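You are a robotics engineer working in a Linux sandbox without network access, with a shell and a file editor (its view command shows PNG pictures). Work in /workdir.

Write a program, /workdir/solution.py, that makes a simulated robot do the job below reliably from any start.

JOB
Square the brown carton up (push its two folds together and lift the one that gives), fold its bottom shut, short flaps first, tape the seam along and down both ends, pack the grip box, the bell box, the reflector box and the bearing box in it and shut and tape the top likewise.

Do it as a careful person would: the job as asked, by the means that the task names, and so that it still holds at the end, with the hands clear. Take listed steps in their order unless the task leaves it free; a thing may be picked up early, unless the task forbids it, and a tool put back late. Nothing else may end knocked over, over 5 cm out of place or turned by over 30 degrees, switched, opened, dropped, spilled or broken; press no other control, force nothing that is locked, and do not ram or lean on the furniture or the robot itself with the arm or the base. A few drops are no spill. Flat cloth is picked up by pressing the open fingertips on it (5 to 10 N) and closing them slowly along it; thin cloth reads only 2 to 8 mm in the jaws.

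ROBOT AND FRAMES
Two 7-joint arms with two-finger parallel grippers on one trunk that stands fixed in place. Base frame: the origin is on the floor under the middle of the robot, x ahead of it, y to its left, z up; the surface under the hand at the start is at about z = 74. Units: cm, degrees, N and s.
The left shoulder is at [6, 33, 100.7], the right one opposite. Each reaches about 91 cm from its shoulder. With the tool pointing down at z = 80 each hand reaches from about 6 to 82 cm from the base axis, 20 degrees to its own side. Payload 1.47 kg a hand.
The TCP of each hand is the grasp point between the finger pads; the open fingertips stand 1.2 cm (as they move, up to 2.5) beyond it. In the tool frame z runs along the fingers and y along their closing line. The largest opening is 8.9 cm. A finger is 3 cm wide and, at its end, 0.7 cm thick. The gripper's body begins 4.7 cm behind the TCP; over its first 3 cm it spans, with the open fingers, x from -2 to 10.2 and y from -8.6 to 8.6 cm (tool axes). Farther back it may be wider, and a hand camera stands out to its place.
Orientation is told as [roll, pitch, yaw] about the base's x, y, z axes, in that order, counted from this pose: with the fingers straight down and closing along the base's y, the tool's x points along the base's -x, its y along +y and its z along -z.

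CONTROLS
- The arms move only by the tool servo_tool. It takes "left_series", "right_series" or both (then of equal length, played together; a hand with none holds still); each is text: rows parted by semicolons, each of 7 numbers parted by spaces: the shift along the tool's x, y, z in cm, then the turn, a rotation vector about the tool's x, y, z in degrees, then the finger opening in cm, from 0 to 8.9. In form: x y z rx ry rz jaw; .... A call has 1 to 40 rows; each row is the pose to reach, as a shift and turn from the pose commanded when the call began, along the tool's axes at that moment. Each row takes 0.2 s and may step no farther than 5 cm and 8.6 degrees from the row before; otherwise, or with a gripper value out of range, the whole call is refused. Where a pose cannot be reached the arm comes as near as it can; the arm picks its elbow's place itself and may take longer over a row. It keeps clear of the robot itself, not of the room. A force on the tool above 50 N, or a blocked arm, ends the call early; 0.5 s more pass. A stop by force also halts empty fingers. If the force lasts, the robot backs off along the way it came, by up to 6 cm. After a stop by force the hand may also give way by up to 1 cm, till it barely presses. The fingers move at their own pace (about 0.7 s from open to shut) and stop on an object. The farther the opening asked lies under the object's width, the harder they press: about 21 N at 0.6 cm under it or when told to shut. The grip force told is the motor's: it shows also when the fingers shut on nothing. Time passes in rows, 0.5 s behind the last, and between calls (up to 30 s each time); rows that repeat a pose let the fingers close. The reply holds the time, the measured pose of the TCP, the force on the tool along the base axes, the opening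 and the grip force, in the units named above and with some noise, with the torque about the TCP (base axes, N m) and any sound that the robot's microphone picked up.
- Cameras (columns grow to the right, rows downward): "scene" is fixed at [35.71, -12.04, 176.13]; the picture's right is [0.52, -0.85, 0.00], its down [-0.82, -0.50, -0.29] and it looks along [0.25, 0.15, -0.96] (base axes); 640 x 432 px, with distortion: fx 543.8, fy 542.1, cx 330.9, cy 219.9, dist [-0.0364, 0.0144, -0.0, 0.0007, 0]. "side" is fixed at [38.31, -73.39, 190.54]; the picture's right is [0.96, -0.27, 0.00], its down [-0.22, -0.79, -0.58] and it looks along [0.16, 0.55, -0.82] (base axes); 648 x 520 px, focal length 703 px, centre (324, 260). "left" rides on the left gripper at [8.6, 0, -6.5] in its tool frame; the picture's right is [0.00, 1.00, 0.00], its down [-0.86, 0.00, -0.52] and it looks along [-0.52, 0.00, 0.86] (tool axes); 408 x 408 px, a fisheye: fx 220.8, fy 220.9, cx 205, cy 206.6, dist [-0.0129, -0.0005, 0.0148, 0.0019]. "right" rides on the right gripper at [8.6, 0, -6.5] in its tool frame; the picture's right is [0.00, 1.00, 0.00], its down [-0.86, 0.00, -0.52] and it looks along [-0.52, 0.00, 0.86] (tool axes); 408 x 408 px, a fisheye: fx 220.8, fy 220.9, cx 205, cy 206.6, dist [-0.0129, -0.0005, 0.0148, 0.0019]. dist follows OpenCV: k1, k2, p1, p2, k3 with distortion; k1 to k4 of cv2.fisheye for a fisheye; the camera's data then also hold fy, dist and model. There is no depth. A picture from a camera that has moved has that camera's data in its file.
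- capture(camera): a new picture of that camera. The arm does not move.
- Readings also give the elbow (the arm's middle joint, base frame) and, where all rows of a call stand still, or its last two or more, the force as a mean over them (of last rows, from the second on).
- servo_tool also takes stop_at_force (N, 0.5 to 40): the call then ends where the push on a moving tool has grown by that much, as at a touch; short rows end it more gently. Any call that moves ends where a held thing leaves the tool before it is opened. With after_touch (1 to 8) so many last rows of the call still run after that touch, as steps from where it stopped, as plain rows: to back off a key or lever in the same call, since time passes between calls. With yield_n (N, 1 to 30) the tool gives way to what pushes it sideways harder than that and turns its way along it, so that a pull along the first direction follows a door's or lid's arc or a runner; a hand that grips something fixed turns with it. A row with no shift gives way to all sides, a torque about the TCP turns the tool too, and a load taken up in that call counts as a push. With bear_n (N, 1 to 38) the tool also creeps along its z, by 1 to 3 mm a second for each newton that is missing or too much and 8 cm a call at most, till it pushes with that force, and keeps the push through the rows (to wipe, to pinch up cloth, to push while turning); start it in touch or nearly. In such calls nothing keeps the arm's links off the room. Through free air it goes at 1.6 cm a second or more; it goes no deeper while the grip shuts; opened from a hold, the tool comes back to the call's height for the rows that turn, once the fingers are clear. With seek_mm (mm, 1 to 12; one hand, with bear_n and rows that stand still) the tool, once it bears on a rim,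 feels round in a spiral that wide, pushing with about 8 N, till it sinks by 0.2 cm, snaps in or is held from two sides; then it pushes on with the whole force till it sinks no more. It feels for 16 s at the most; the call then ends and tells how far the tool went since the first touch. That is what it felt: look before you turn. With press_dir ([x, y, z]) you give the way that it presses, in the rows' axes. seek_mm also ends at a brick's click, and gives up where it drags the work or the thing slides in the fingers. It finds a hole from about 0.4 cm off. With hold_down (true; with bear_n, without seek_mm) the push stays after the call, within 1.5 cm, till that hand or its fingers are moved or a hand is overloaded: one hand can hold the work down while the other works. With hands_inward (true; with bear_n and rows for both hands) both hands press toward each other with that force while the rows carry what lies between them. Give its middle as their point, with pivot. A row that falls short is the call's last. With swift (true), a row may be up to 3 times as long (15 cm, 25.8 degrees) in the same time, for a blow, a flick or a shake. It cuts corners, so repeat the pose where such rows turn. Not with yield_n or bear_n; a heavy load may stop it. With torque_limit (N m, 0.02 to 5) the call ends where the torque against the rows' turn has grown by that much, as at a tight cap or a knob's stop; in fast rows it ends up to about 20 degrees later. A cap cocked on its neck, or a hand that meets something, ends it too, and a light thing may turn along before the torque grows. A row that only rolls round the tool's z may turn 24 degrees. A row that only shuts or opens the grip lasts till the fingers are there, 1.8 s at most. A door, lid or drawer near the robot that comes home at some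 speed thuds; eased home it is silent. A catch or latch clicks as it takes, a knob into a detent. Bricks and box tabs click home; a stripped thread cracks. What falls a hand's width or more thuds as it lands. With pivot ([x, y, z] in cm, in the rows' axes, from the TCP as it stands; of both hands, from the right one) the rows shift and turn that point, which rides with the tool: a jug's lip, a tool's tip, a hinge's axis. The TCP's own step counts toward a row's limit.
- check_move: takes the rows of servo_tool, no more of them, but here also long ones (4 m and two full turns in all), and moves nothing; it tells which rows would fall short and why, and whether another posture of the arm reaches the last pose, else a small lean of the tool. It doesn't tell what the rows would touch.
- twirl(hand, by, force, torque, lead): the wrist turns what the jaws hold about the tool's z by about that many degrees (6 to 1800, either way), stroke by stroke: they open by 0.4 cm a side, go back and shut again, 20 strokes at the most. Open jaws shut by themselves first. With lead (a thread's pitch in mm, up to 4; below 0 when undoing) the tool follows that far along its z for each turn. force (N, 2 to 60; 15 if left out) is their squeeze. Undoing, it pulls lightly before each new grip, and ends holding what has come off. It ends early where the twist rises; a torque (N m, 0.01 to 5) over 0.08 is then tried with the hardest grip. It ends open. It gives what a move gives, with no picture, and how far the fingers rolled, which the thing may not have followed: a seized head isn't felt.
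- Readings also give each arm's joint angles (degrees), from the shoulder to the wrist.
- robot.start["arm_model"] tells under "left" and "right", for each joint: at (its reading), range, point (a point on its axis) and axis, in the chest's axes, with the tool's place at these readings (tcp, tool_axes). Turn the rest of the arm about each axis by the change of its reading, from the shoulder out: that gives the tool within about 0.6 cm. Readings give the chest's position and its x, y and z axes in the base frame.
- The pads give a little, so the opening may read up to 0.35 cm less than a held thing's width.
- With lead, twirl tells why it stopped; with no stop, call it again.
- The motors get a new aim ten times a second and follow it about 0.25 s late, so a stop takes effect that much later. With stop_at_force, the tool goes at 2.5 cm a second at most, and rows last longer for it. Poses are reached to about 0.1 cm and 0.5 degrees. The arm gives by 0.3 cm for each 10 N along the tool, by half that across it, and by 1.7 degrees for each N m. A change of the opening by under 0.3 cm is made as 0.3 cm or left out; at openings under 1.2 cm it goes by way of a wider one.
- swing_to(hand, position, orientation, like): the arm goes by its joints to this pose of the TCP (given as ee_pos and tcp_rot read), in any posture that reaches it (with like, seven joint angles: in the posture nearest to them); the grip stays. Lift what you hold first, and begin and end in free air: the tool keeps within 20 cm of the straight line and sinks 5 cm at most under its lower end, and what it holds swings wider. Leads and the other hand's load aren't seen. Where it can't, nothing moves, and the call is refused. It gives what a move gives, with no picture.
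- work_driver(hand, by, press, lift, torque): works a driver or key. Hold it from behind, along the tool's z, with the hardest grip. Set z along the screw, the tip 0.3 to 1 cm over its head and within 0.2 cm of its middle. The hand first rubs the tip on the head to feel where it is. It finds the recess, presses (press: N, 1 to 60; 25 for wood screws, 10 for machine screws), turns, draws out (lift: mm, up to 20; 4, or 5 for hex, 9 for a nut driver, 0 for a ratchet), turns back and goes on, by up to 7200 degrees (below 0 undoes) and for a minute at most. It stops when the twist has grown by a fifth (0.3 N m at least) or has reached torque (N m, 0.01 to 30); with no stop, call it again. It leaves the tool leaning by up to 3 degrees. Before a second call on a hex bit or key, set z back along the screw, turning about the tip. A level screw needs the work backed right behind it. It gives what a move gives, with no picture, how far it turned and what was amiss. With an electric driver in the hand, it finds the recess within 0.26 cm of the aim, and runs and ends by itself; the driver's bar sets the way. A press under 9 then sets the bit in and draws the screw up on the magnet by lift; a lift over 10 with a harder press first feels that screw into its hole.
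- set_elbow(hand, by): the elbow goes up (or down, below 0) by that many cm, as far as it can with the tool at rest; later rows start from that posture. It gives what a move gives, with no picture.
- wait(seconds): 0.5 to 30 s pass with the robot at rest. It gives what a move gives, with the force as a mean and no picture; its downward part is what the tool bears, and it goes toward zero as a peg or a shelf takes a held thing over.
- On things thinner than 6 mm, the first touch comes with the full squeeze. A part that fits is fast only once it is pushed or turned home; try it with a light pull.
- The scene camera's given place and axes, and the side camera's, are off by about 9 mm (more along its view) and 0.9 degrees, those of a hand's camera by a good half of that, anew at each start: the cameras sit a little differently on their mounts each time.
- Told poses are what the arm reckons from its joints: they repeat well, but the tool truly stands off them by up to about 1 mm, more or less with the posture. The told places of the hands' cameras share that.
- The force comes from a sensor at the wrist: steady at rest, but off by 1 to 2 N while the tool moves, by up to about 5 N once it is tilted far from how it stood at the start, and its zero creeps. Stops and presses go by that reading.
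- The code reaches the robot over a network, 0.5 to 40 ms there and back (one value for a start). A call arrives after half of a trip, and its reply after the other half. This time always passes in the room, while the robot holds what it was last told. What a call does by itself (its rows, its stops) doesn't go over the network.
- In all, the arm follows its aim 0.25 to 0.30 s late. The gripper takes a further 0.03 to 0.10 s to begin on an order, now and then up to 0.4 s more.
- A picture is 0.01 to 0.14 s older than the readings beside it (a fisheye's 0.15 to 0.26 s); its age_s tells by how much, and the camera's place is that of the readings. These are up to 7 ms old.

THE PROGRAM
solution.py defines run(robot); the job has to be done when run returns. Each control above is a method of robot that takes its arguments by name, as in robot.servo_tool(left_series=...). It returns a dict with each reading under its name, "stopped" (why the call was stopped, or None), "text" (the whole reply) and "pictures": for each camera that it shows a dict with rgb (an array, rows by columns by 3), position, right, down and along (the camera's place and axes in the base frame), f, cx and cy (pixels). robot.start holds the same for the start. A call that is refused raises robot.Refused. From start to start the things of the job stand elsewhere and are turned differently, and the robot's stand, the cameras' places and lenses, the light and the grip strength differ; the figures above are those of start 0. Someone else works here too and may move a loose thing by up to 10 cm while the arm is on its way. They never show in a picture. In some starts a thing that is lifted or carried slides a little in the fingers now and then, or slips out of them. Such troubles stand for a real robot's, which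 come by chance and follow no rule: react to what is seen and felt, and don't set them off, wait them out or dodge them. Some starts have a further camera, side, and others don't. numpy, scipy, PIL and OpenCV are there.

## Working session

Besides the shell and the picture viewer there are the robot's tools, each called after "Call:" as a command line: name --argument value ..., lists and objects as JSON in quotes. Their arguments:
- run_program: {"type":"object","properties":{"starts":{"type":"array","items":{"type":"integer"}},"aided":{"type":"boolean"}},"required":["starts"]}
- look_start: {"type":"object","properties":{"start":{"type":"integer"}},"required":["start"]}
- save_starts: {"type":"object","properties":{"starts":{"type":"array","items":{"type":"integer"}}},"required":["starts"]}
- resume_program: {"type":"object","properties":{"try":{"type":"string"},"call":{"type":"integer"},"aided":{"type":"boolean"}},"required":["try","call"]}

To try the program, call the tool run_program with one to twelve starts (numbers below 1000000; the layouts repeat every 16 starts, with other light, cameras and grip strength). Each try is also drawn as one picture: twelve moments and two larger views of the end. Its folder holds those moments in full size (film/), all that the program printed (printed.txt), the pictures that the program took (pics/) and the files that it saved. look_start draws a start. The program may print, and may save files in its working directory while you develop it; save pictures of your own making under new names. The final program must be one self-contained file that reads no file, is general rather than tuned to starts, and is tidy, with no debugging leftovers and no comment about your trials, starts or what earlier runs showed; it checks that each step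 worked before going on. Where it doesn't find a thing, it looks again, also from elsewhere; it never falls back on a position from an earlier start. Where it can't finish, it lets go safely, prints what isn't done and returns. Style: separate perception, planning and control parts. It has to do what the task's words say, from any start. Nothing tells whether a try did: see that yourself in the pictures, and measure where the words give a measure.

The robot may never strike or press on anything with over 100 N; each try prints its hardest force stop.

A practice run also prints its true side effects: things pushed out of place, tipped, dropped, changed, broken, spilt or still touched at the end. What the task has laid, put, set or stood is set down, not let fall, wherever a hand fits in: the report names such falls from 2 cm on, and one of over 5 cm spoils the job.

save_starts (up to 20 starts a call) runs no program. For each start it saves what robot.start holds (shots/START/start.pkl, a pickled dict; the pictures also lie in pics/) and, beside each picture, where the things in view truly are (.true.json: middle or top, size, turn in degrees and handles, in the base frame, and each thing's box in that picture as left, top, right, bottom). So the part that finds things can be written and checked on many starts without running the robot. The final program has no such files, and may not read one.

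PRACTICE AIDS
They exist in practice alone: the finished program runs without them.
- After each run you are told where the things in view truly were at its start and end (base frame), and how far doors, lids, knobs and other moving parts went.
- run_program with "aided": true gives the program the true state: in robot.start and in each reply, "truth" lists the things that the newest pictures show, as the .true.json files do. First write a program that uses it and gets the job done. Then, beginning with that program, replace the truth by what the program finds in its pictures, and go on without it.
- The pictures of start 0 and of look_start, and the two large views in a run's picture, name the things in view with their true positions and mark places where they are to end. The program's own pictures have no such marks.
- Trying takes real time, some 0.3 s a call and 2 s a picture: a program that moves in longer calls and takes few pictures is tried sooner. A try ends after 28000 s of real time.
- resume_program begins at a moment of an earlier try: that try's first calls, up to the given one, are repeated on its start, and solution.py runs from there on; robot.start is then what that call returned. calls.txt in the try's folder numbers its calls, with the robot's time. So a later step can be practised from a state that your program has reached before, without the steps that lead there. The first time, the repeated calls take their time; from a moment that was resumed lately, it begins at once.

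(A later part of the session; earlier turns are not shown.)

```bash
cd /workdir; sed -n 305,380p dev/src/e_plan.py; cat dev/src/f_rig.py
```

```text
            rise = ROLLER_RADIUS * math.hypot(*axes[2, :2]) - 0.2 * (k > 0)
            tipping.append(holding(axes, foot, foot + Z * (TABLE + rise)))
        grasp = tipping[0]._replace(jaw=5.0)
        return one('right', over=[shifted(grasp, -16 * grasp.R[:, 2])], near=[shifted(grasp, -5 * grasp.R[:, 2])],
                   down=[grasp], tip=tipping, away=[shifted(tipping[-1], 9 * Z - 3 * X)])

    return [plan(swivel, share) for swivel, share in ((0, 0.75), (-15, 0.72), (15, 0.75), (-30, 0.68), (-45, 0.66),
                                                      (-30, 0.6))]


Station = namedtuple('Station', 'centre normal pitch push')


def tape_track(top, last_pitch):
    """The roller's stations in four stretches: up the far end, along the seam, off its edge and down the near end.

    It pushes less on the ends, where more would prise the gun out of the jaws.
    """
    def station(along, height, angle, pitch, push):
        normal = vec(sin(angle), 0, cos(angle))
        return Station(vec(along, 0, top - 0.5 + height) + 1.8 * normal, normal, pitch, push)

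    end = LONG / 2 - 0.25
    first = [station(-end, height, -90, FIRST_PITCH, 5.2) for height in np.linspace(-5, 0, 7)]
    first += [station(-end, 0, angle, FIRST_PITCH, 5.8) for angle in (-65, -40, -20)]
    first += [station(along, 0, 0, FIRST_PITCH, 7.5) for along in (-end, -8, -6, -4)]
    seam = [station(along, 0, 0, np.interp(along, (-4, 8), (FIRST_PITCH, last_pitch)), 6.5) for along in range(-2, 9, 2)]
    edge = [station(along, 0, 0, last_pitch, 6.0) for along in (9, 11.8)] + [station(end + 0.9, -0.1, 90, last_pitch, 0)]
    last = [station(end - 0.1, height, 90, last_pitch, 5.2) for height in np.linspace(-0.3, -5.1, 7)]
    return first, seam, edge, last


def roller_pose(centre, pitch):
    return holding(rolling_axes(pitch), ROLLER, centre)


def roller_give(pitch):
    """How far the arm lets the roller give for each newton; most of it is the wrist's turning."""
    across = np.cross(Y, rolling_axes(pitch) @ (ROLLER - GRASP.p))
    return 0.03 * np.eye(3) + 5e-4 * np.outer(across, across)


def tape_plans(top):
    def plan(last_pitch):
        track = sum(tape_track(top, last_pitch), [])
        start, end = track[0].centre - 1.5 * X, track[-1].centre + 1.5 * X
        beside = vec(0, 17, top + 6)
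        return one('right', beside=[roller_pose(beside, pitch) for pitch in (last_pitch, FIRST_PITCH)],
                   near=[roller_pose(place, FIRST_PITCH) for place in (vec(start[0], 0, top + 8), start)],
                   roll=[roller_pose(station.centre, station.pitch) for station in track],
                   away=[roller_pose(end, last_pitch), roller_pose(vec(end[0], 0, top + 4), last_pitch),
                         roller_pose(beside, 50)])

    return [plan(pitch) for pitch in LAST_PITCHES]


# The hand fits in only near the carton's middle, so a box that belongs at an end is set down there and pushed on.
# The tall bell box stays in the middle, out of the short flaps' way.
Slot = namedtuple('Slot', 'set_at across home')
SLOTS = {'grip box': Slot((-1.3, -1.6, -1.9), 0.3, -7.3), 'bell box': Slot((0.2, 0.7, -0.3, 1.2, -0.8), -3.6, None),
         'reflector box': Slot((1.8, 1.5, 2.1), 3.0, 7.2), 'bearing box': Slot((0, 0.5, -0.5, 1.0, -1.0), 3.0, None)}
FLARE = 54


def box_pose(box, tilt, floor, jaw):
    """The hand on a box, in the box's frame: the jaws close along y and the fingers tilt toward x."""
    R = leaning(-X, tilt, X)
    return Pose(Z * (floor + box.size[2] - 0.8) - (finger_length(box.size[1]) - 0.9) * R[:, 2], R, jaw)


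def pick_plan(box, tilt, spot, toward, lean):
    """Takes a box from its spot (in the base frame); the wrist leans toward the shoulder, and more so higher up."""
    down = tipped(spot.pose(box_pose(box, tilt, TRAY_FLOOR, box.size[1] + 1.7)), toward, lean)
    near, over = shifted(down, 3.5 * Z), tipped(shifted(down, 19 * Z), toward, 12)
    return one('left', over=[over], near=[near], down=[down], lift=[pose._replace(jaw=0.0) for pose in (near, over)])



# ======================================================================================
# Control: moving the arms
# ======================================================================================

GIVE = 0.08


def is_harmless(why):
    """Whether a move may go on after it has ended early for this reason."""
    short = re.search(r'short by ([\d.]+) cm and ([\d.]+) degrees', why)
    return 'left the tool' in why or bool(short and float(short[1]) < 1.2 and float(short[2]) < 7)


class Arms:
    """Moves the two hands through poses given in the base frame and keeps their latest readings."""

    def __init__(self, robot):
        self.robot, self.state = robot, robot.start
        self.models = {hand: ArmModel(hand, robot.start) for hand in HANDS}
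        self.aim = {hand: self.pose(hand) for hand in HANDS}
        self.zero = {hand: self.force(hand) for hand in HANDS}
        self.sounds = []

    def pose(self, hand):
        R = Rotation.from_euler('xyz', self.state[hand + '_tcp_rot'], degrees=True).as_matrix() @ TOOL_DOWN
        return Pose(vec(*self.state[hand + '_ee_pos']), R, min(8.8, max(0.0, self.width(hand))))

    def width(self, hand):
        return self.state[hand + '_gripper_width']

    def force(self, hand):
        return vec(*self.state[hand + '_wrist_force'])

    def tare(self, *hands):
        self.zero.update({hand: self.force(hand) for hand in hands})

    def load(self, hand):
        """The force on a hand since it was last tared."""
        return self.force(hand) - self.zero[hand]

    def _take(self, reply):
        self.state = reply
        for line in reply['text'].splitlines():
            if line.startswith('heard:'):
                self.sounds += [word.strip() for word in line[len('heard:'):].split(',')]

    def _call(self, rows, touch):
        """One servo_tool call; a hand without rows is told to keep its aim, and so its push."""
        count = max(map(len, rows.values()))
        series = {}
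        for hand, start in self.aim.items():
            numbers = [(*(start.R.T @ (row.p - start.p)), *turn_between(start.R, row.R), row.jaw)
                       for row in rows.get(hand, [start] * count)]
            series[hand + '_series'] = '; '.join(' '.join(f'{v:.4f}' for v in row) for row in numbers)
        self._take(self.robot.servo_tool(**series, **({'stop_at_force': touch} if touch else {})))
        short = [line for line in self.state['text'].splitlines() if 'out of reach' in line]
        why = self.state['stopped'] or (short[0] if short else None)
        self.aim.update({hand: path[-1] for hand, path in rows.items()})
        if why:
            print('    stop:', why[:200], *([[self.state[h + '_joint angles'] for h in HANDS], self.state['text'][:900]] if short or 'limit' in why else []))  #DEV
            self.aim = {hand: self.pose(hand)._replace(jaw=aim.jaw) for hand, aim in self.aim.items()}
        return why

    def move(self, stride=3.0, twist=7.0, rest=0, touch=None, **poses):
        """Moves each named hand in straight lines through its poses, then rests for some rows.

        With touch, it stops where the push has grown by so many newtons and returns True.
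        """
        poses = {hand: [path] if isinstance(path, Pose) else list(path) for hand, path in poses.items()}
        poses = {hand: [self.models[hand].within_reach(pose, -0.6) for pose in path] for hand, path in poses.items()}
        rows = {hand: path + path[-1:] * rest for hand, path in between(self.aim, poses, stride, twist).items()}
        while any(rows.values()):
            part = {hand: path[:40] for hand, path in rows.items()}
            why = self._call(part, touch)
            if why and 'as much as was asked' in why:
                return True
            if why and not is_harmless(why):
                raise Failed(why)
            done = max(1, int(re.search(r'row (\d+)', why)[1])) if why else 40
            rows = {hand: path[done:] for hand, path in rows.items()}
            if why:
                rows = between(self.aim, {hand: path or part[hand][-1:] for hand, path in rows.items()}, stride, twist)
        return False

    def feel_in(self, stage, touch=6.0):
        """Goes through a stage in which nothing ought to be met."""
        if self.move(stride=1.0, rest=1, touch=touch, **stage):
            raise Failed('a hand met something on its way in')

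    def press(self, force, ways, limit, give=GIVE):
        """Moves each hand along its way until it pushes with that force; gives the shift of each."""
        gone = dict.fromkeys(ways, 0.0)
        for _ in range(12):
            lack = {hand: force + self.load(hand) @ way for hand, way in ways.items()}
            print('    press', force, np.round(list(lack.values()), 1), np.round(list(gone.values()), 2))  #DEV
            if max(map(abs, lack.values())) < 0.8 + 0.08 * force:
                return {hand: gone[hand] * way for hand, way in ways.items()}
            step = {hand: np.clip(lack[hand] * give, -0.6, 0.6) for hand in ways}
            gone = {hand: gone[hand] + step[hand] for hand in ways}
            if max(map(abs, gone.values())) > limit:
                break
            self.move(0.3, rest=3, **{hand: shifted(self.aim[hand], step[hand] * way) for hand, way in ways.items()})
        raise Failed('the hands do not feel what they should press on')

    def grip(self, **jaws):
        self.move(rest=4, **{hand: self.aim[hand]._replace(jaw=jaw) for hand, jaw in jaws.items()})

    def wait(self, seconds):
        """Lets time pass; both hands keep their push."""
        self.move(rest=round(seconds / 0.2), **self.aim)

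    def park(self, hands=HANDS):
        goals = {hand: parked(hand, self.aim[hand]) for hand in hands}
        if any(span(self.aim[hand], goal, 2, 8) > 1 for hand, goal in goals.items()):
            self.move(4.5, 8, **goals)

    def turn_for(self, hand, path):
        """Turns a parked hand to the path's first orientation, in a posture that lasts through the path."""
        first = parked(hand, path[0])
        joints, _ = self.models[hand].posture(path, self.state[hand + '_joint angles'])
        if self.models[hand].debug[-1] > 2: print('    POSTURE', hand, self.models[hand].debug)  #DEV
        angles = Rotation.from_matrix(first.R @ TOOL_DOWN.T).as_euler('xyz', degrees=True)
        try:
            self._take(self.robot.swing_to(hand=hand, position=first.p.round(3).tolist(),
                                           orientation=angles.round(3).tolist(), like=joints.round(1).tolist()))
        except self.robot.Refused as refusal:
            print('    SWING REFUSED', refusal)  #DEV
            self.move(4.5, 8, **{hand: first})
        else:
            reached = self.pose(hand) if self.state['stopped'] else first
            self.aim[hand] = reached._replace(jaw=self.aim[hand].jaw)

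    def enter(self, paths, busy=()):
        """Brings the hands to the start of their paths by way of the parking places; busy hands stay."""
        self.park([hand for hand in HANDS if hand not in busy])
        for hand, path in paths.items():
            self.turn_for(hand, path)
        self.move(4.5, 8, rest=2, **{hand: path[0] for hand, path in paths.items()})

    def withdraw(self, hands=HANDS):
        """Draws empty hands back along their fingers and up, wherever they were left."""
        low = [hand for hand in hands if self.aim[hand].p[2] < TABLE + 27]
        for shift in (lambda aim: -2.5 * aim.R[:, 2], lambda aim: Z * max(0, TABLE + 28 - aim.p[2])):
            for hand in low:
                with contextlib.suppress(Failed):
                    self.move(1.5, touch=15, **{hand: shifted(self.aim[hand], shift(self.aim[hand]))})
        for hand in hands:
            with contextlib.suppress(Failed):
                self.park([hand])
```

```bash
cd /workdir; cat dev/src/g_eyes.py dev/src/h_gun.py
```

```text
# ======================================================================================
# Control: looking
# ======================================================================================

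class Eyes:
    """Takes pictures with the hands' cameras, from one place after another till a thing is found."""

    def __init__(self, arms):
        self.arms = arms
        self.mounts = {hand: np.zeros(6) for hand in HANDS}

    def picture(self, hand):
        data = self.arms.robot.capture(camera=hand)['pictures'][hand]
        DEV.shot(hand, data, self)  #DEV
        return Picture(data, self.mounts[hand])

    def look(self, **poses):
        self.arms.enter({hand: [self.arms.models[hand].within_reach(pose)] for hand, pose in poses.items()})
        return [self.picture(hand) for hand in poses]

    def look_round(self, target, hands, first=()):
        """Pictures of a place, each time from elsewhere."""
        for angle, out, up in (*first, (125, 20, 28), (150, 24, 38), (95, 18, 42)):
            yield self.look(**{hand: view_pose(target + out * heading(angle * SIDE[hand]) + up * Z, target, Z)
                               for hand in hands})

    def overviews(self):
        """Pictures of the whole table, each time from elsewhere."""
        for ahead, up, aside in ((52, 46, 0), (45, 52, 10), (50, 50, -10)):
            yield self.look(**{hand: view_pose(vec(ahead, y + aside, TABLE + up), vec(58, y + aside, TABLE), X)
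                               for hand, y in (('left', 10), ('right', -36))})

    def calibrate(self, carton, pictures):
        """Finds how the cameras sit on the hands, from pictures of the flat carton with the wrists turned."""
        target = carton.spot.point(TABLE * Z)
        for hand, model in self.arms.models.items():
            toward = unit(level(target - model.shoulder))
            back = np.clip(np.linalg.norm(level(target - model.shoulder)) - 56, 0, 30)
            poses = [view_pose(target - toward * (back + more) + aside * np.cross(Z, toward) + up * Z, target,
                               rot(Z, turn) @ toward)
                     for turn, more, aside, up in ((-65, 6, 8, 30), (0, 0, 0, 26), (65, 10, -8, 38))]
            self.arms.enter({hand: [model.within_reach(pose) for pose in poses]})
            for pose in poses:
                self.arms.move(4.5, 8, rest=2, **{hand: model.within_reach(pose)})
                pictures = pictures + [self.picture(hand)]
        fit = fit_outline(pictures, carton.shape, CARTON_TINT, carton[:3], [3, 3, 10], list(self.mounts.values()))
        print('  calibrated', fit, self.mounts)  #DEV
        if not fit.is_sure(0.8):
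            for mount in self.mounts.values():
                mount[:] = 0
            raise Failed('the pictures of the carton do not agree')
        return carton.at(fit.spot), pictures

    def find_carton(self, guesses):
        """The carton as it is now, starting from the guess that suits best, and the pictures that show it."""
        target = guesses[0].spot.point(Z * guesses[0].blocks()[0].centre[2])
        for n, pictures in enumerate(self.look_round(target, HANDS)):
            fits = [fit_carton(pictures, guess, 12 + 6 * n, 36 + 27 * n) for guess in guesses]
            fit = best_fit(fits)
            guess = next(guess for guess, other in zip(guesses, fits) if other is fit)
            print('  carton', *[f'{np.round(f.values, 1)} {f.share:.2f} {f.count}' for f in fits], sep='\n     ')  #DEV
            DEV.carton(guess, fit, pictures)  #DEV
            if fit.is_sure(0.7):
                return Carton(*fit.values, *guess[6:]).facing(np.mean([each.yaw for each in guesses])), pictures
        raise Failed('the carton is not found')

    def find(self, name, hand, near, fit_in):
        """The fit of a small thing; fit_in(pictures, reach) looks for it."""
        pictures = []
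        for n, more in enumerate(self.look_round(near.point(Z * (TABLE + 2)), [hand], [(170, 6, 30)])):
            pictures = pictures[-1:] + more
            fit = fit_in(pictures, 12 + 10 * n)
            print('  find', name, np.round(fit.values, 1), round(fit.share, 2), fit.count, DEV.true(name))  #DEV
            if fit.is_sure(0.6):
                return fit
        raise Failed(f'the {name} is not found')

    def look_inside(self, carton, boxes):
        """Those of the boxes that lie in the open carton, as blocks in its frame."""
        pictures, inside = self.look(left=carton.spot.pose(inside_view())), {}
        fit = fit_carton(pictures, carton)
        spot = fit.spot.facing(carton.yaw) if fit.is_sure(0.7) else carton.spot
        for box in boxes:
            fit = fit_box(pictures, box, spot._replace(yaw=spot.yaw + 90), CARTON_FLOOR, 9)
            x, y, _ = (fit.spot.centre - spot.centre) @ rot(Z, spot.yaw)
            print('  inside', box.name, np.round([x, y, wrap(fit.spot.yaw - spot.yaw - 90, 180)], 1), fit.values[3:], round(fit.share, 2), fit.count, DEV.local(box.name))  #DEV
            if fit.is_sure(0.5) and abs(x) < LONG / 2 and abs(y) < SHORT / 2:
                inside[box.name], = box_blocks(x, y, fit.spot.yaw - spot.yaw, *fit.values[3:], floor=CARTON_FLOOR)
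        return inside

    def confirm(self, hands, spot, fit_in, period=180, leeway=1.5):
        """Makes sure, from where the hands now are, that a thing has not been moved; gives its spot as seen."""
        fit = fit_in([self.picture(hand) for hand in hands])
        print('  confirm', np.round(np.subtract(fit.spot.facing(spot.yaw, period), spot), 1), round(fit.share, 2), fit.count)  #DEV
        seen = fit.spot.facing(spot.yaw, period) if fit.is_sure(0.6) else spot
        if spot.apart(seen) > leeway:
            raise Failed('it has been moved')
        return seen


# ======================================================================================
# Control: the tape gun
# ======================================================================================

class TapeGun:
    """Takes the tape gun with the right hand, rolls it along a track and lays it down where it was."""

    STICKS_AT = 4.4

    def __init__(self, arms, eyes, plan):
        self.arms, self.eyes, self.plan = arms, eyes, plan
        self.slip, self.is_lifted = np.zeros(4), False
        self.zeros, self.shift = {}, np.zeros(3)
        self.ends_taped = set()

    @property
    def is_held(self):
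        return self.arms.aim['right'].jaw == 0 and -0.6 < self.arms.width('right') - HANDLE_WIDTH < 1.5

    def gauge(self):
        """Measures how the gun has slid and turned between the pads."""
        if not self.is_held:
            raise Failed('the tape gun has slipped out of the hand')
        picture, hand = self.eyes.picture('right'), self.arms.pose('right')
        axes = hand.R @ GRASP.R.T
        self.slip = hub_fit(picture, hand.p - axes @ GRASP.p, axes) * [1, 0, 1, 1]
        print('  slip', np.round(self.slip, 2), DEV.gun(self.arms))  #DEV

    def move(self, poses, stride=2.0, twist=5.0, **options):
        """Moves the hand so that the gun comes where it would with no slip at these poses."""
        return self.arms.move(stride, twist, right=[slipped(pose, self.slip) for pose in poses], **options)

    def take(self):
        self.arms.move(**self.plan['near'])
        self.arms.feel_in(self.plan['down'])
        self.arms.grip(right=0.0)
        if not self.is_held:
            raise Failed('the handle is not between the fingers')
        self.is_lifted = True
        self.move(self.plan['tip']['right'] + self.plan['away']['right'], rest=2)
        self.gauge()

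    def put_back(self):
        if self.is_held and self.is_lifted:
            self.move(self.plan['away']['right'], rest=2)
            with contextlib.suppress(Failed):
                self.gauge()
            if self.is_held:
                self.move(self.plan['tip']['right'][::-1], 1.0, rest=2)
                print('  laid', self.arms.load('right'))  #DEV
        if self.arms.aim['right'].jaw == 0:
            self.arms.grip(right=5.0)
        self.arms.move(1.5, right=shifted(self.arms.aim['right'], -12 * self.arms.aim['right'].R[:, 2]))

    def weigh(self, poses, pitches):
        """Reads the force in free air at each pitch, since the sensor's zero changes with it."""
        for pose, pitch in zip(poses, pitches):
            self.move([pose], rest=4)
            self.zeros[pitch] = self.arms.force('right')

    def _load(self, pitch):
        pitches = sorted(self.zeros)
        return self.arms.force('right') - [np.interp(pitch, pitches, part)
                                           for part in zip(*map(self.zeros.get, pitches))]

    def glide(self, spot, stations, stride=0.3):
        """Moves through the stations with the push that each asks for, without feeling for it."""
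        self.move([spot.pose(roller_pose(centre + self.shift - roller_give(pitch) @ normal * push, pitch))
                   for centre, normal, pitch, push in stations], stride, 3.0, rest=3)

    def roll(self, spot, stations):
        """Rolls through the stations, going on from each only when the roller presses hard enough there.

        An end of the carton counts as taped when tape is heard to come off the roll there.
        """
        self.shift += 0.3 * level(stations[0].normal)
        for station in stations:
            normal, heard = station.normal, self.arms.sounds.count('rip')
            for _ in range(8):
                self.glide(spot, [station], 0.7)
                load = self._load(station.pitch) @ rot(Z, spot.yaw)
                felt = load @ normal
                print('    roll', np.round(station.centre[::2], 1), round(station.pitch), 'F', np.round(load, 1), 'n %.1f' % felt, 'shift', np.round(self.shift[::2], 2), 'w', self.arms.width('right'), self.arms.sounds.count('rip') - heard, 'L', np.round(self.arms.load('left'), 1), DEV.roller(self, spot))  #DEV
                lack = np.clip(station.push - felt, -3, 3)
                self.shift -= normal * 0.7 * lack * (normal @ roller_give(station.pitch) @ normal)
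                if np.abs(self.shift).max() > 2 or np.linalg.norm(load) > 14 or not self.is_held:
                    raise Failed('the roller does not meet the carton where it should')
                if felt > self.STICKS_AT:
                    break
            else:
                raise Failed('the roller does not press on the carton')
            if abs(normal[0]) == 1 and self.arms.sounds.count('rip') > heard:
                self.ends_taped.add(normal[0])
        self.shift *= Z
```

```bash
cd /workdir; cat dev/src/i_job.py
```

```text
# ======================================================================================
# The job
# ======================================================================================

class Job:
    """The steps of the job. Each is repeated, after a new look at the carton, until its test holds."""

    def __init__(self, robot):
        self.arms = Arms(robot)
        self.eyes = Eyes(self.arms)
        self.bench = self.planner = self.carton = self.work_spot = None
        self.guesses, self.pictures = (), ()
        self.spots, self.handled, self.inside = {}, [], {}
        self.ends_taped = {'bottom': set(), 'top': set()}

    def steps(self):
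        """Each step as its name, its test, its action and how often it may be tried."""
        def folded(carton):
            return min(carton.left_flap, carton.right_flap) > 25

        def shutting(end):
            return [(f'fold the short {end} flaps', lambda carton: carton.short_flaps > 0, self.fold_short_flaps, 3),
                    (f'fold the long {end} flaps', folded, self.fold_long_flaps, 4),
                    (f'tape the {end}', lambda _: self.is_taped(end), lambda: self.tape(end), 4)]

        bottom, top = shutting('bottom'), shutting('top')
        return [('find the things', lambda carton: carton is not None, self.survey, 3),
                ('square the carton up', lambda carton: carton.corner > 82, self.square_up, 8),
                ('stand the carton up', lambda carton: carton.attitude is STANDING, self.stand_up, 3),
                bottom[0], ('turn the carton lengthwise', self.is_at_work_spot, self.drag, 3), *bottom[1:],
                ('turn the carton over', lambda carton: carton.lower_flaps > 0, self.turn_over, 5),
                ('spread the top flaps', lambda carton: carton.is_flared, self.flare, 3),
                *[(f'pack the {box.name}', lambda _, box=box: self.is_packed(box), lambda box=box: self.pack(box), 6)
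                  for box in BOXES],
                *top]

    def run(self):
        steps = self.steps()
        for n, (name, *step) in enumerate(steps):
            if DEV.skip(self, n, name): continue  #DEV
            try:
                self.achieve(name, *step)
            except Failed as why:
                print(f'Stopped: {why}. Not done: {", ".join(name for name, *_ in steps[n:])}.')
                break
        else:
            print('The carton is packed and taped.')
        self.arms.withdraw()

    def achieve(self, name, test, action, tries):
        for _ in range(tries):
            if test(self.observe()):
                return
            try:
                action()
            except Failed as why:
                print(f'Trying to {name}: {why}.')
                DEV.failed(self)  #DEV
                self.arms.withdraw()
        if not test(self.observe()):
            raise Failed(f'could not {name}')

    def observe(self):
        """The carton; it is looked for anew after each action that may have changed it."""
        if self.guesses:
            self.carton, self.pictures = self.eyes.find_carton(self.guesses)
            if self.carton.is_flared and self.handled:
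                self.inside = self.eyes.look_inside(self.carton, self.handled)
            self.guesses = ()
        return self.carton

    def approach(self, plan, *outcomes):
        """Brings the hands over the carton for a plan, after which it may be as in one of the outcomes."""
        self.guesses = (self.carton,)
        paths = paths_of(plan)
        self.arms.enter(paths)
        self.confirm_carton(paths)
        self.arms.tare(*paths)
        self.guesses = (*outcomes, self.carton)

    def confirm_carton(self, hands):
        return self.eyes.confirm(hands, self.carton.spot, lambda pictures: fit_carton(pictures, self.carton))

    def survey(self):
        for pictures in self.eyes.overviews():
            fit = fit_carton(pictures, FLAT_CARTON.at(Spot(60, -15, 90)), 35, 90)
            print('  survey', fit)  #DEV
            if fit.is_sure(0.4):
                break
        else:
            raise Failed('the carton is not found')
        carton, pictures = self.eyes.calibrate(FLAT_CARTON.at(fit.spot.facing(90)), pictures)
        self.bench = Bench(pictures[:2], carton.spot)
        self.planner = Planner(self.arms.models, self.bench)
        self.spots = {'tape gun': Spot(55, -45, 0), **{box.name: Spot(62, 15, 0) for box in BOXES}}
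        self.find_gun(pictures[1:2])
        for box in BOXES:
            self.find_box(box, pictures[:1] + pictures[2:5])
        self.bench.note_tray(np.median([self.spots[box.name] for box in BOXES], 0))
        self.carton = carton
        DEV.carton(carton, None, pictures[:2])  #DEV

    def locate(self, name, hand, fit_in, pictures):
        """Finds a thing in these pictures, if any are given, or else in new ones, and notes its spot."""
        fit = pictures and fit_in(pictures, 30)
        if fit: print('  survey', name, np.round(fit.values, 1), round(fit.share, 2), fit.count, DEV.true(name))  #DEV
        if not (fit and fit.is_sure(0.5)):
            fit = self.eyes.find(name, hand, self.spots[name], fit_in)
        self.spots[name] = fit.spot
        return fit

    def find_gun(self, pictures=()):
        near = self.spots['tape gun']
        spot = self.locate('tape gun', 'right', lambda shots, reach: fit_gun(shots, near, reach, 180), pictures).spot
        self.bench.note_gun(spot)
        return spot

    def find_box(self, box, pictures=()):
        """The box, with its size as it now lies, and its spot."""
        near = self.spots[box.name]
        fit = self.locate(box.name, 'left', lambda shots, reach: fit_box(shots, box, near, reach=reach), pictures)
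        box = box._replace(size=fit.values[3:])
        self.bench.note_box(box, fit.spot)
        return box, fit.spot

    def square_up(self):
        if self.carton.corner > 15:
            return self.overbend()
        goal = self.planner.opening_spot(self.carton.spot)
        return self.open_up() if goal == self.carton.spot else self.slide(goal)

    def slide(self, goal):
        plan = self.planner.choose(slide_plans(self.carton.spot, goal), HERE)
        self.approach(plan, self.carton.at(goal))
        self.arms.feel_in(plan['near'])
        self.arms.move(0.5, rest=3, **plan['press'])
        shifts = self.arms.press(9, dict.fromkeys(HANDS, -Z), 1.5, 0.035)
        self.arms.move(0.8, rest=2, **offset(plan['slide'], shifts))
        print('    slid', self.arms.load('left'), self.arms.load('right'))  #DEV
        self.arms.move(1.5, **plan['away'])

    def open_up(self):
        spot, arms = self.carton.spot, self.arms
        plan = self.planner.choose([opening_plan()], spot)
        half_open = spot.point(X * (FOLD - OPENING_SHIFT - LONG / 2 - SHORT / 2 * cos(30)))
        self.approach(plan, self.carton._replace(x=half_open[0], y=half_open[1], corner=30))
        arms.move(**plan['near'])
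        arms.feel_in(plan['down'], 9)
        for force in (32, 41):
            arms.move(0.3, rest=3, **plan['push'])
            shifts = arms.press(force, {hand: -SIDE[hand] * heading(spot.yaw) for hand in HANDS}, 3.0)
            squeeze = 1.0 + np.linalg.norm(shifts['left'] - shifts['right']) / 2
            arms.move(rest=2, **plan_at(spot, opening_plan(squeeze))['give'])
            print('    gave', arms.load('left'), arms.load('right'))  #DEV
            if np.linalg.norm(arms.load('right')) < 10.5:
                break
            arms.move(**plan['undo'])
        else:
            arms.move(0.5, **plan['down'])
            raise Failed('the fold does not give')
        arms.move(**plan['raise'])
        print('    raised', arms.load('left'), arms.load('right'))  #DEV
        arms.move(**plan['ease'])
        arms.move(**plan['away'])

    def overbend(self):
        carton, arms = self.carton, self.arms
        fold = LONG / 2 + SHORT / 2 * cos(carton.corner)
        plan = self.planner.choose([overbend_plan(fold, carton.corner)], carton.spot)
        square = carton.spot.point(X * (fold - LONG / 2))
        self.approach(plan, carton._replace(x=square[0], y=square[1], corner=90))
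        arms.move(**plan['near'])
        arms.feel_in(plan['down'], 9)
        for stage in ('raise', 'leave', 'bend'):
            arms.move(1.5, **plan[stage])
            print('   ', stage, arms.load('left'), arms.load('right'))  #DEV
        arms.wait(15)
        arms.move(**plan['ease'])
        arms.move(**plan['away'])

    def tumble(self, plans, outcome):
        """Squeezes the carton between both hands and turns it a quarter round."""
        left, right = (self.planner.choose(options, self.carton.spot) for options in plans)
        plan, arms = {name: left[name] | right[name] for name in left}, self.arms
        self.approach(plan, outcome)
        arms.feel_in(plan['near'])
        arms.move(0.4, rest=3, **plan['squeeze'])
        print('    squeeze', arms.load('left'), arms.load('right'))  #DEV
        if np.linalg.norm(arms.load('left') - arms.load('right')) < 4:
            arms.move(**plan['near'])
            raise Failed('the carton is not between the hands')
        arms.move(1.5, **plan['turn'])
        print('    turned', arms.load('left'), arms.load('right'))  #DEV
        arms.move(0.25, rest=1, **plan['lower'])
        arms.move(0.5, **plan['loose'])
        arms.move(**plan['away'])

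    def stand_up(self):
        self.tumble(stand_up_plans(), self.carton._replace(attitude=STANDING, corner=90))

    def turn_over(self):
        carton = self.carton
        if carton.attitude is STANDING:
            self.tumble(flip_plans(STANDING), carton._replace(attitude=ON_END))
        else:
            self.tumble(flip_plans(ON_END), carton.with_flaps(0, 0)._replace(attitude=STANDING, lower_flaps=90))

    def bend_flaps(self, plans, outcome, hold, jam=None):
        """Bends two flaps, holds them there so that they take a set, and lets them come back."""
        plan, arms = self.planner.choose(plans, self.carton.spot), self.arms
        self.approach(plan, outcome)
        arms.feel_in(plan['near'])
        jammed = arms.move(rest=2, touch=jam, **plan['fold'])
        print('    folded', jammed, arms.load('left'), arms.load('right'))  #DEV
        if jammed:
            arms.move(1.0, **plan['near'])
            arms.move(**plan['over'])
            return False
        arms.wait(hold)
        arms.move(**plan['ease'])
        arms.move(**plan['away'])
        return True

    def fold_short_flaps(self):
        self.bend_flaps(short_flap_plans(self.carton.middle), self.carton._replace(short_flaps=88), 20)

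    def fold_long_flaps(self):
        carton = self.carton
        plans = long_flap_plans(carton.middle, min(carton.left_flap, carton.right_flap, 0))
        if not self.bend_flaps(plans, carton.with_flaps(88, 50), 15, jam=14):
            print('The long flaps catch on the short ones, which are bent down again.')
            self.observe()
            self.fold_short_flaps()

    def flare(self):
        self.bend_flaps(flare_plans(self.carton.middle), self.carton.with_flaps(0, -FLARE), 10)

    def is_at_work_spot(self, carton):
        return self.work_spot is not None and carton.spot.apart(self.work_spot) < 2.5

    def drag(self):
        """Takes the standing carton by a long flap and slides it to the spot where it is taped and packed."""
        carton, arms = self.carton, self.arms
        self.work_spot = self.work_spot or self.planner.work_spot(carton.spot, self.spots)
        plan = self.planner.choose([pinch_plan(carton.middle, self.planner.way(carton.spot, self.work_spot))], HERE)
        self.approach(plan, carton.at(self.work_spot))
        arms.feel_in(plan['down'])
        arms.grip(right=0.0)
        print('    pinch', arms.width('right'))  #DEV
        try:
            if arms.width('right') < 0.15:
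                raise Failed('the flap is not between the fingers')
            arms.move(1.0, 4, rest=2, **plan['slide'])
        finally:
            arms.grip(right=4.5)
        arms.move(**plan['away'])

    def is_taped(self, end):
        if len(self.ends_taped[end]) == 2: print('  cover', seam_cover(self.pictures, self.carton)); DEV.ends(self)  #DEV
        return len(self.ends_taped[end]) == 2 and seam_cover(self.pictures, self.carton) > 0.85

    def tape(self, end):
        carton, planner, arms = self.carton, self.planner, self.arms
        spot, top = carton.spot, top_of(carton.middle)
        gun_spot, plans = self.find_gun(), tape_plans(top)
        choice = planner.rank(plans, spot, held=HELD_GUN, ignore=['tape gun'])
        plan, last_pitch = plan_at(spot, plans[choice]), LAST_PITCHES[choice]
        taking = planner.taking(gun_spot, carton, plan)
        second_hold = planner.choose(second_hold_plans(top), spot)
        first_hold = planner.choose(first_hold_plans(top), spot, then=[second_hold])
        self.guesses = (carton,)
        arms.park()
        arms.turn_for('left', paths_of(first_hold, second_hold)['left'])
        arms.enter(paths_of(taking, plan))
        self.eyes.confirm(['right'], gun_spot, lambda pictures: fit_gun(pictures, gun_spot), 360)
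        arms.tare('right')
        gun = TapeGun(arms, self.eyes, taking)
        try:
            gun.take()
            arms.move(4.5, 8, rest=2, **first_hold['over'])
            self.confirm_carton(['left'])
            gun.weigh(plan['beside']['right'], (last_pitch, FIRST_PITCH))
            gun.gauge()
            self.guesses = (carton.with_flaps(90, 90), carton)
            first, seam, edge, last = tape_track(top, last_pitch)
            self.hold_down(first_hold, 15)
            gun.move(plan['near']['right'])
            gun.roll(spot, first)
            self.let_up(first_hold)
            gun.roll(spot, seam)
            self.hold_down(second_hold, 15)
            gun.glide(spot, edge)
            gun.roll(spot, last)
            gun.move(plan['away']['right'][:2], 1.0)
            self.let_up(second_hold)
            gun.move(plan['away']['right'][2:])
        except Failed:
            arms.withdraw(['left'])
            if gun.is_held and gun.zeros:
                arms.move(1.0, right=shifted(arms.aim['right'], 9 * Z))
            raise
        finally:
            self.ends_taped[end] |= gun.ends_taped
            gun.put_back()

    def hold_down(self, plan, force):
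        arms = self.arms
        arms.move(4.5, 8, rest=2, **plan['over'])
        arms.tare('left')
        arms.move(**plan['near'])
        arms.move(0.5, rest=3, **plan['press'])
        arms.press(force, {'left': -Z}, 2.5)

    def let_up(self, plan):
        self.arms.move(1.0, **plan['near'])
        self.arms.move(**plan['away'])
        self.arms.park(['left'])

    def is_packed(self, box):
        home = SLOTS[box.name].home
        return box.name in self.inside and (not home or self.inside[box.name].centre[0] / home > 0.9)

    def pack(self, box):
        return self.push(box) if box.name in self.inside else self.bring(box)

    def bring(self, usual):
        """Picks a box up and sets it down in the carton; if that fails, it is set down where it was."""
        arms, (box, spot) = self.arms, self.find_box(usual)
        pick, put = self.planner.packing(box, spot, self.inside.values(), self.carton)
        arms.enter(paths_of(pick, plan_at(self.carton.spot, put)))
        seen = self.eyes.confirm(['left'], spot, lambda pictures: fit_box(pictures, box, spot),
                                 90 if box.size[0] == box.size[1] else 180)
        pick = {name: offset(stage, {'left': seen.centre - spot.centre}) for name, stage in pick.items()}
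        self.guesses = (self.carton,)
        arms.move(**pick['near'])
        arms.feel_in(pick['down'])
        try:
            arms.grip(left=0.0)
            self.check_grip(box)
            self.handled += [usual] * all(other is not usual for other in self.handled)
            arms.move(2.0, **pick['lift'])
            self.check_grip(box)
            arms.move(rest=2, **plan_at(self.carton.spot, put)['above'])
            self.check_grip(box)
            put = plan_at(self.confirm_carton(['left']), put)
            self.lower(box, put)
        except Failed:
            if arms.width('left') > 1 and arms.pose('left').p[2] > TABLE + 12:
                arms.move(left=pick['lift']['left'][::-1])
                arms.move(1.0, touch=4, left=shifted(pick['lift']['left'][0], -3.5 * Z))
            arms.grip(left=pick['down']['left'][0].jaw)
            raise
        arms.grip(left=put['rise']['left'][0].jaw)
        self.bench.forget(box.name)
        arms.move(1.0, **put['rise'])
        arms.move(2.0, **put['away'])

    def check_grip(self, box):
        print('    width', self.arms.width('left'))  #DEV
        if abs(self.arms.width('left') - box.size[1]) > 0.6:
            raise Failed('it is not between the fingers')

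    def lower(self, box, put):
        """Lowers the held box till it is felt to stand on the carton's floor."""
        arms = self.arms
        try:
            arms.move(2.0, **put['inside'])
            arms.move(1.0, touch=4, **offset(put['set'], {'left': -0.8 * Z}))
            print('    set', arms.pose('left').p - put['set']['left'][0].p)  #DEV
            self.check_grip(box)
            if arms.pose('left').p[2] > put['set']['left'][0].p[2] + 1.9:
                raise Failed('it met something on its way down')
        except Failed:
            arms.move(2.0, **put['above'])
            raise

    def push(self, box):
        arms, plans = self.arms, push_plans(self.inside[box.name], SLOTS[box.name].home)
        plan = self.planner.choose(plans, self.carton.spot, ignore=self.bench.layers)
        self.approach(plan)
        arms.move(2.0, **plan['near'])
        arms.feel_in(plan['down'])
        arms.move(0.6, touch=6, **plan['push'])
        arms.move(1.5, **plan['away'])


def run(robot):
    DEV.begin(robot)  #DEV
    Job(robot).run()
```

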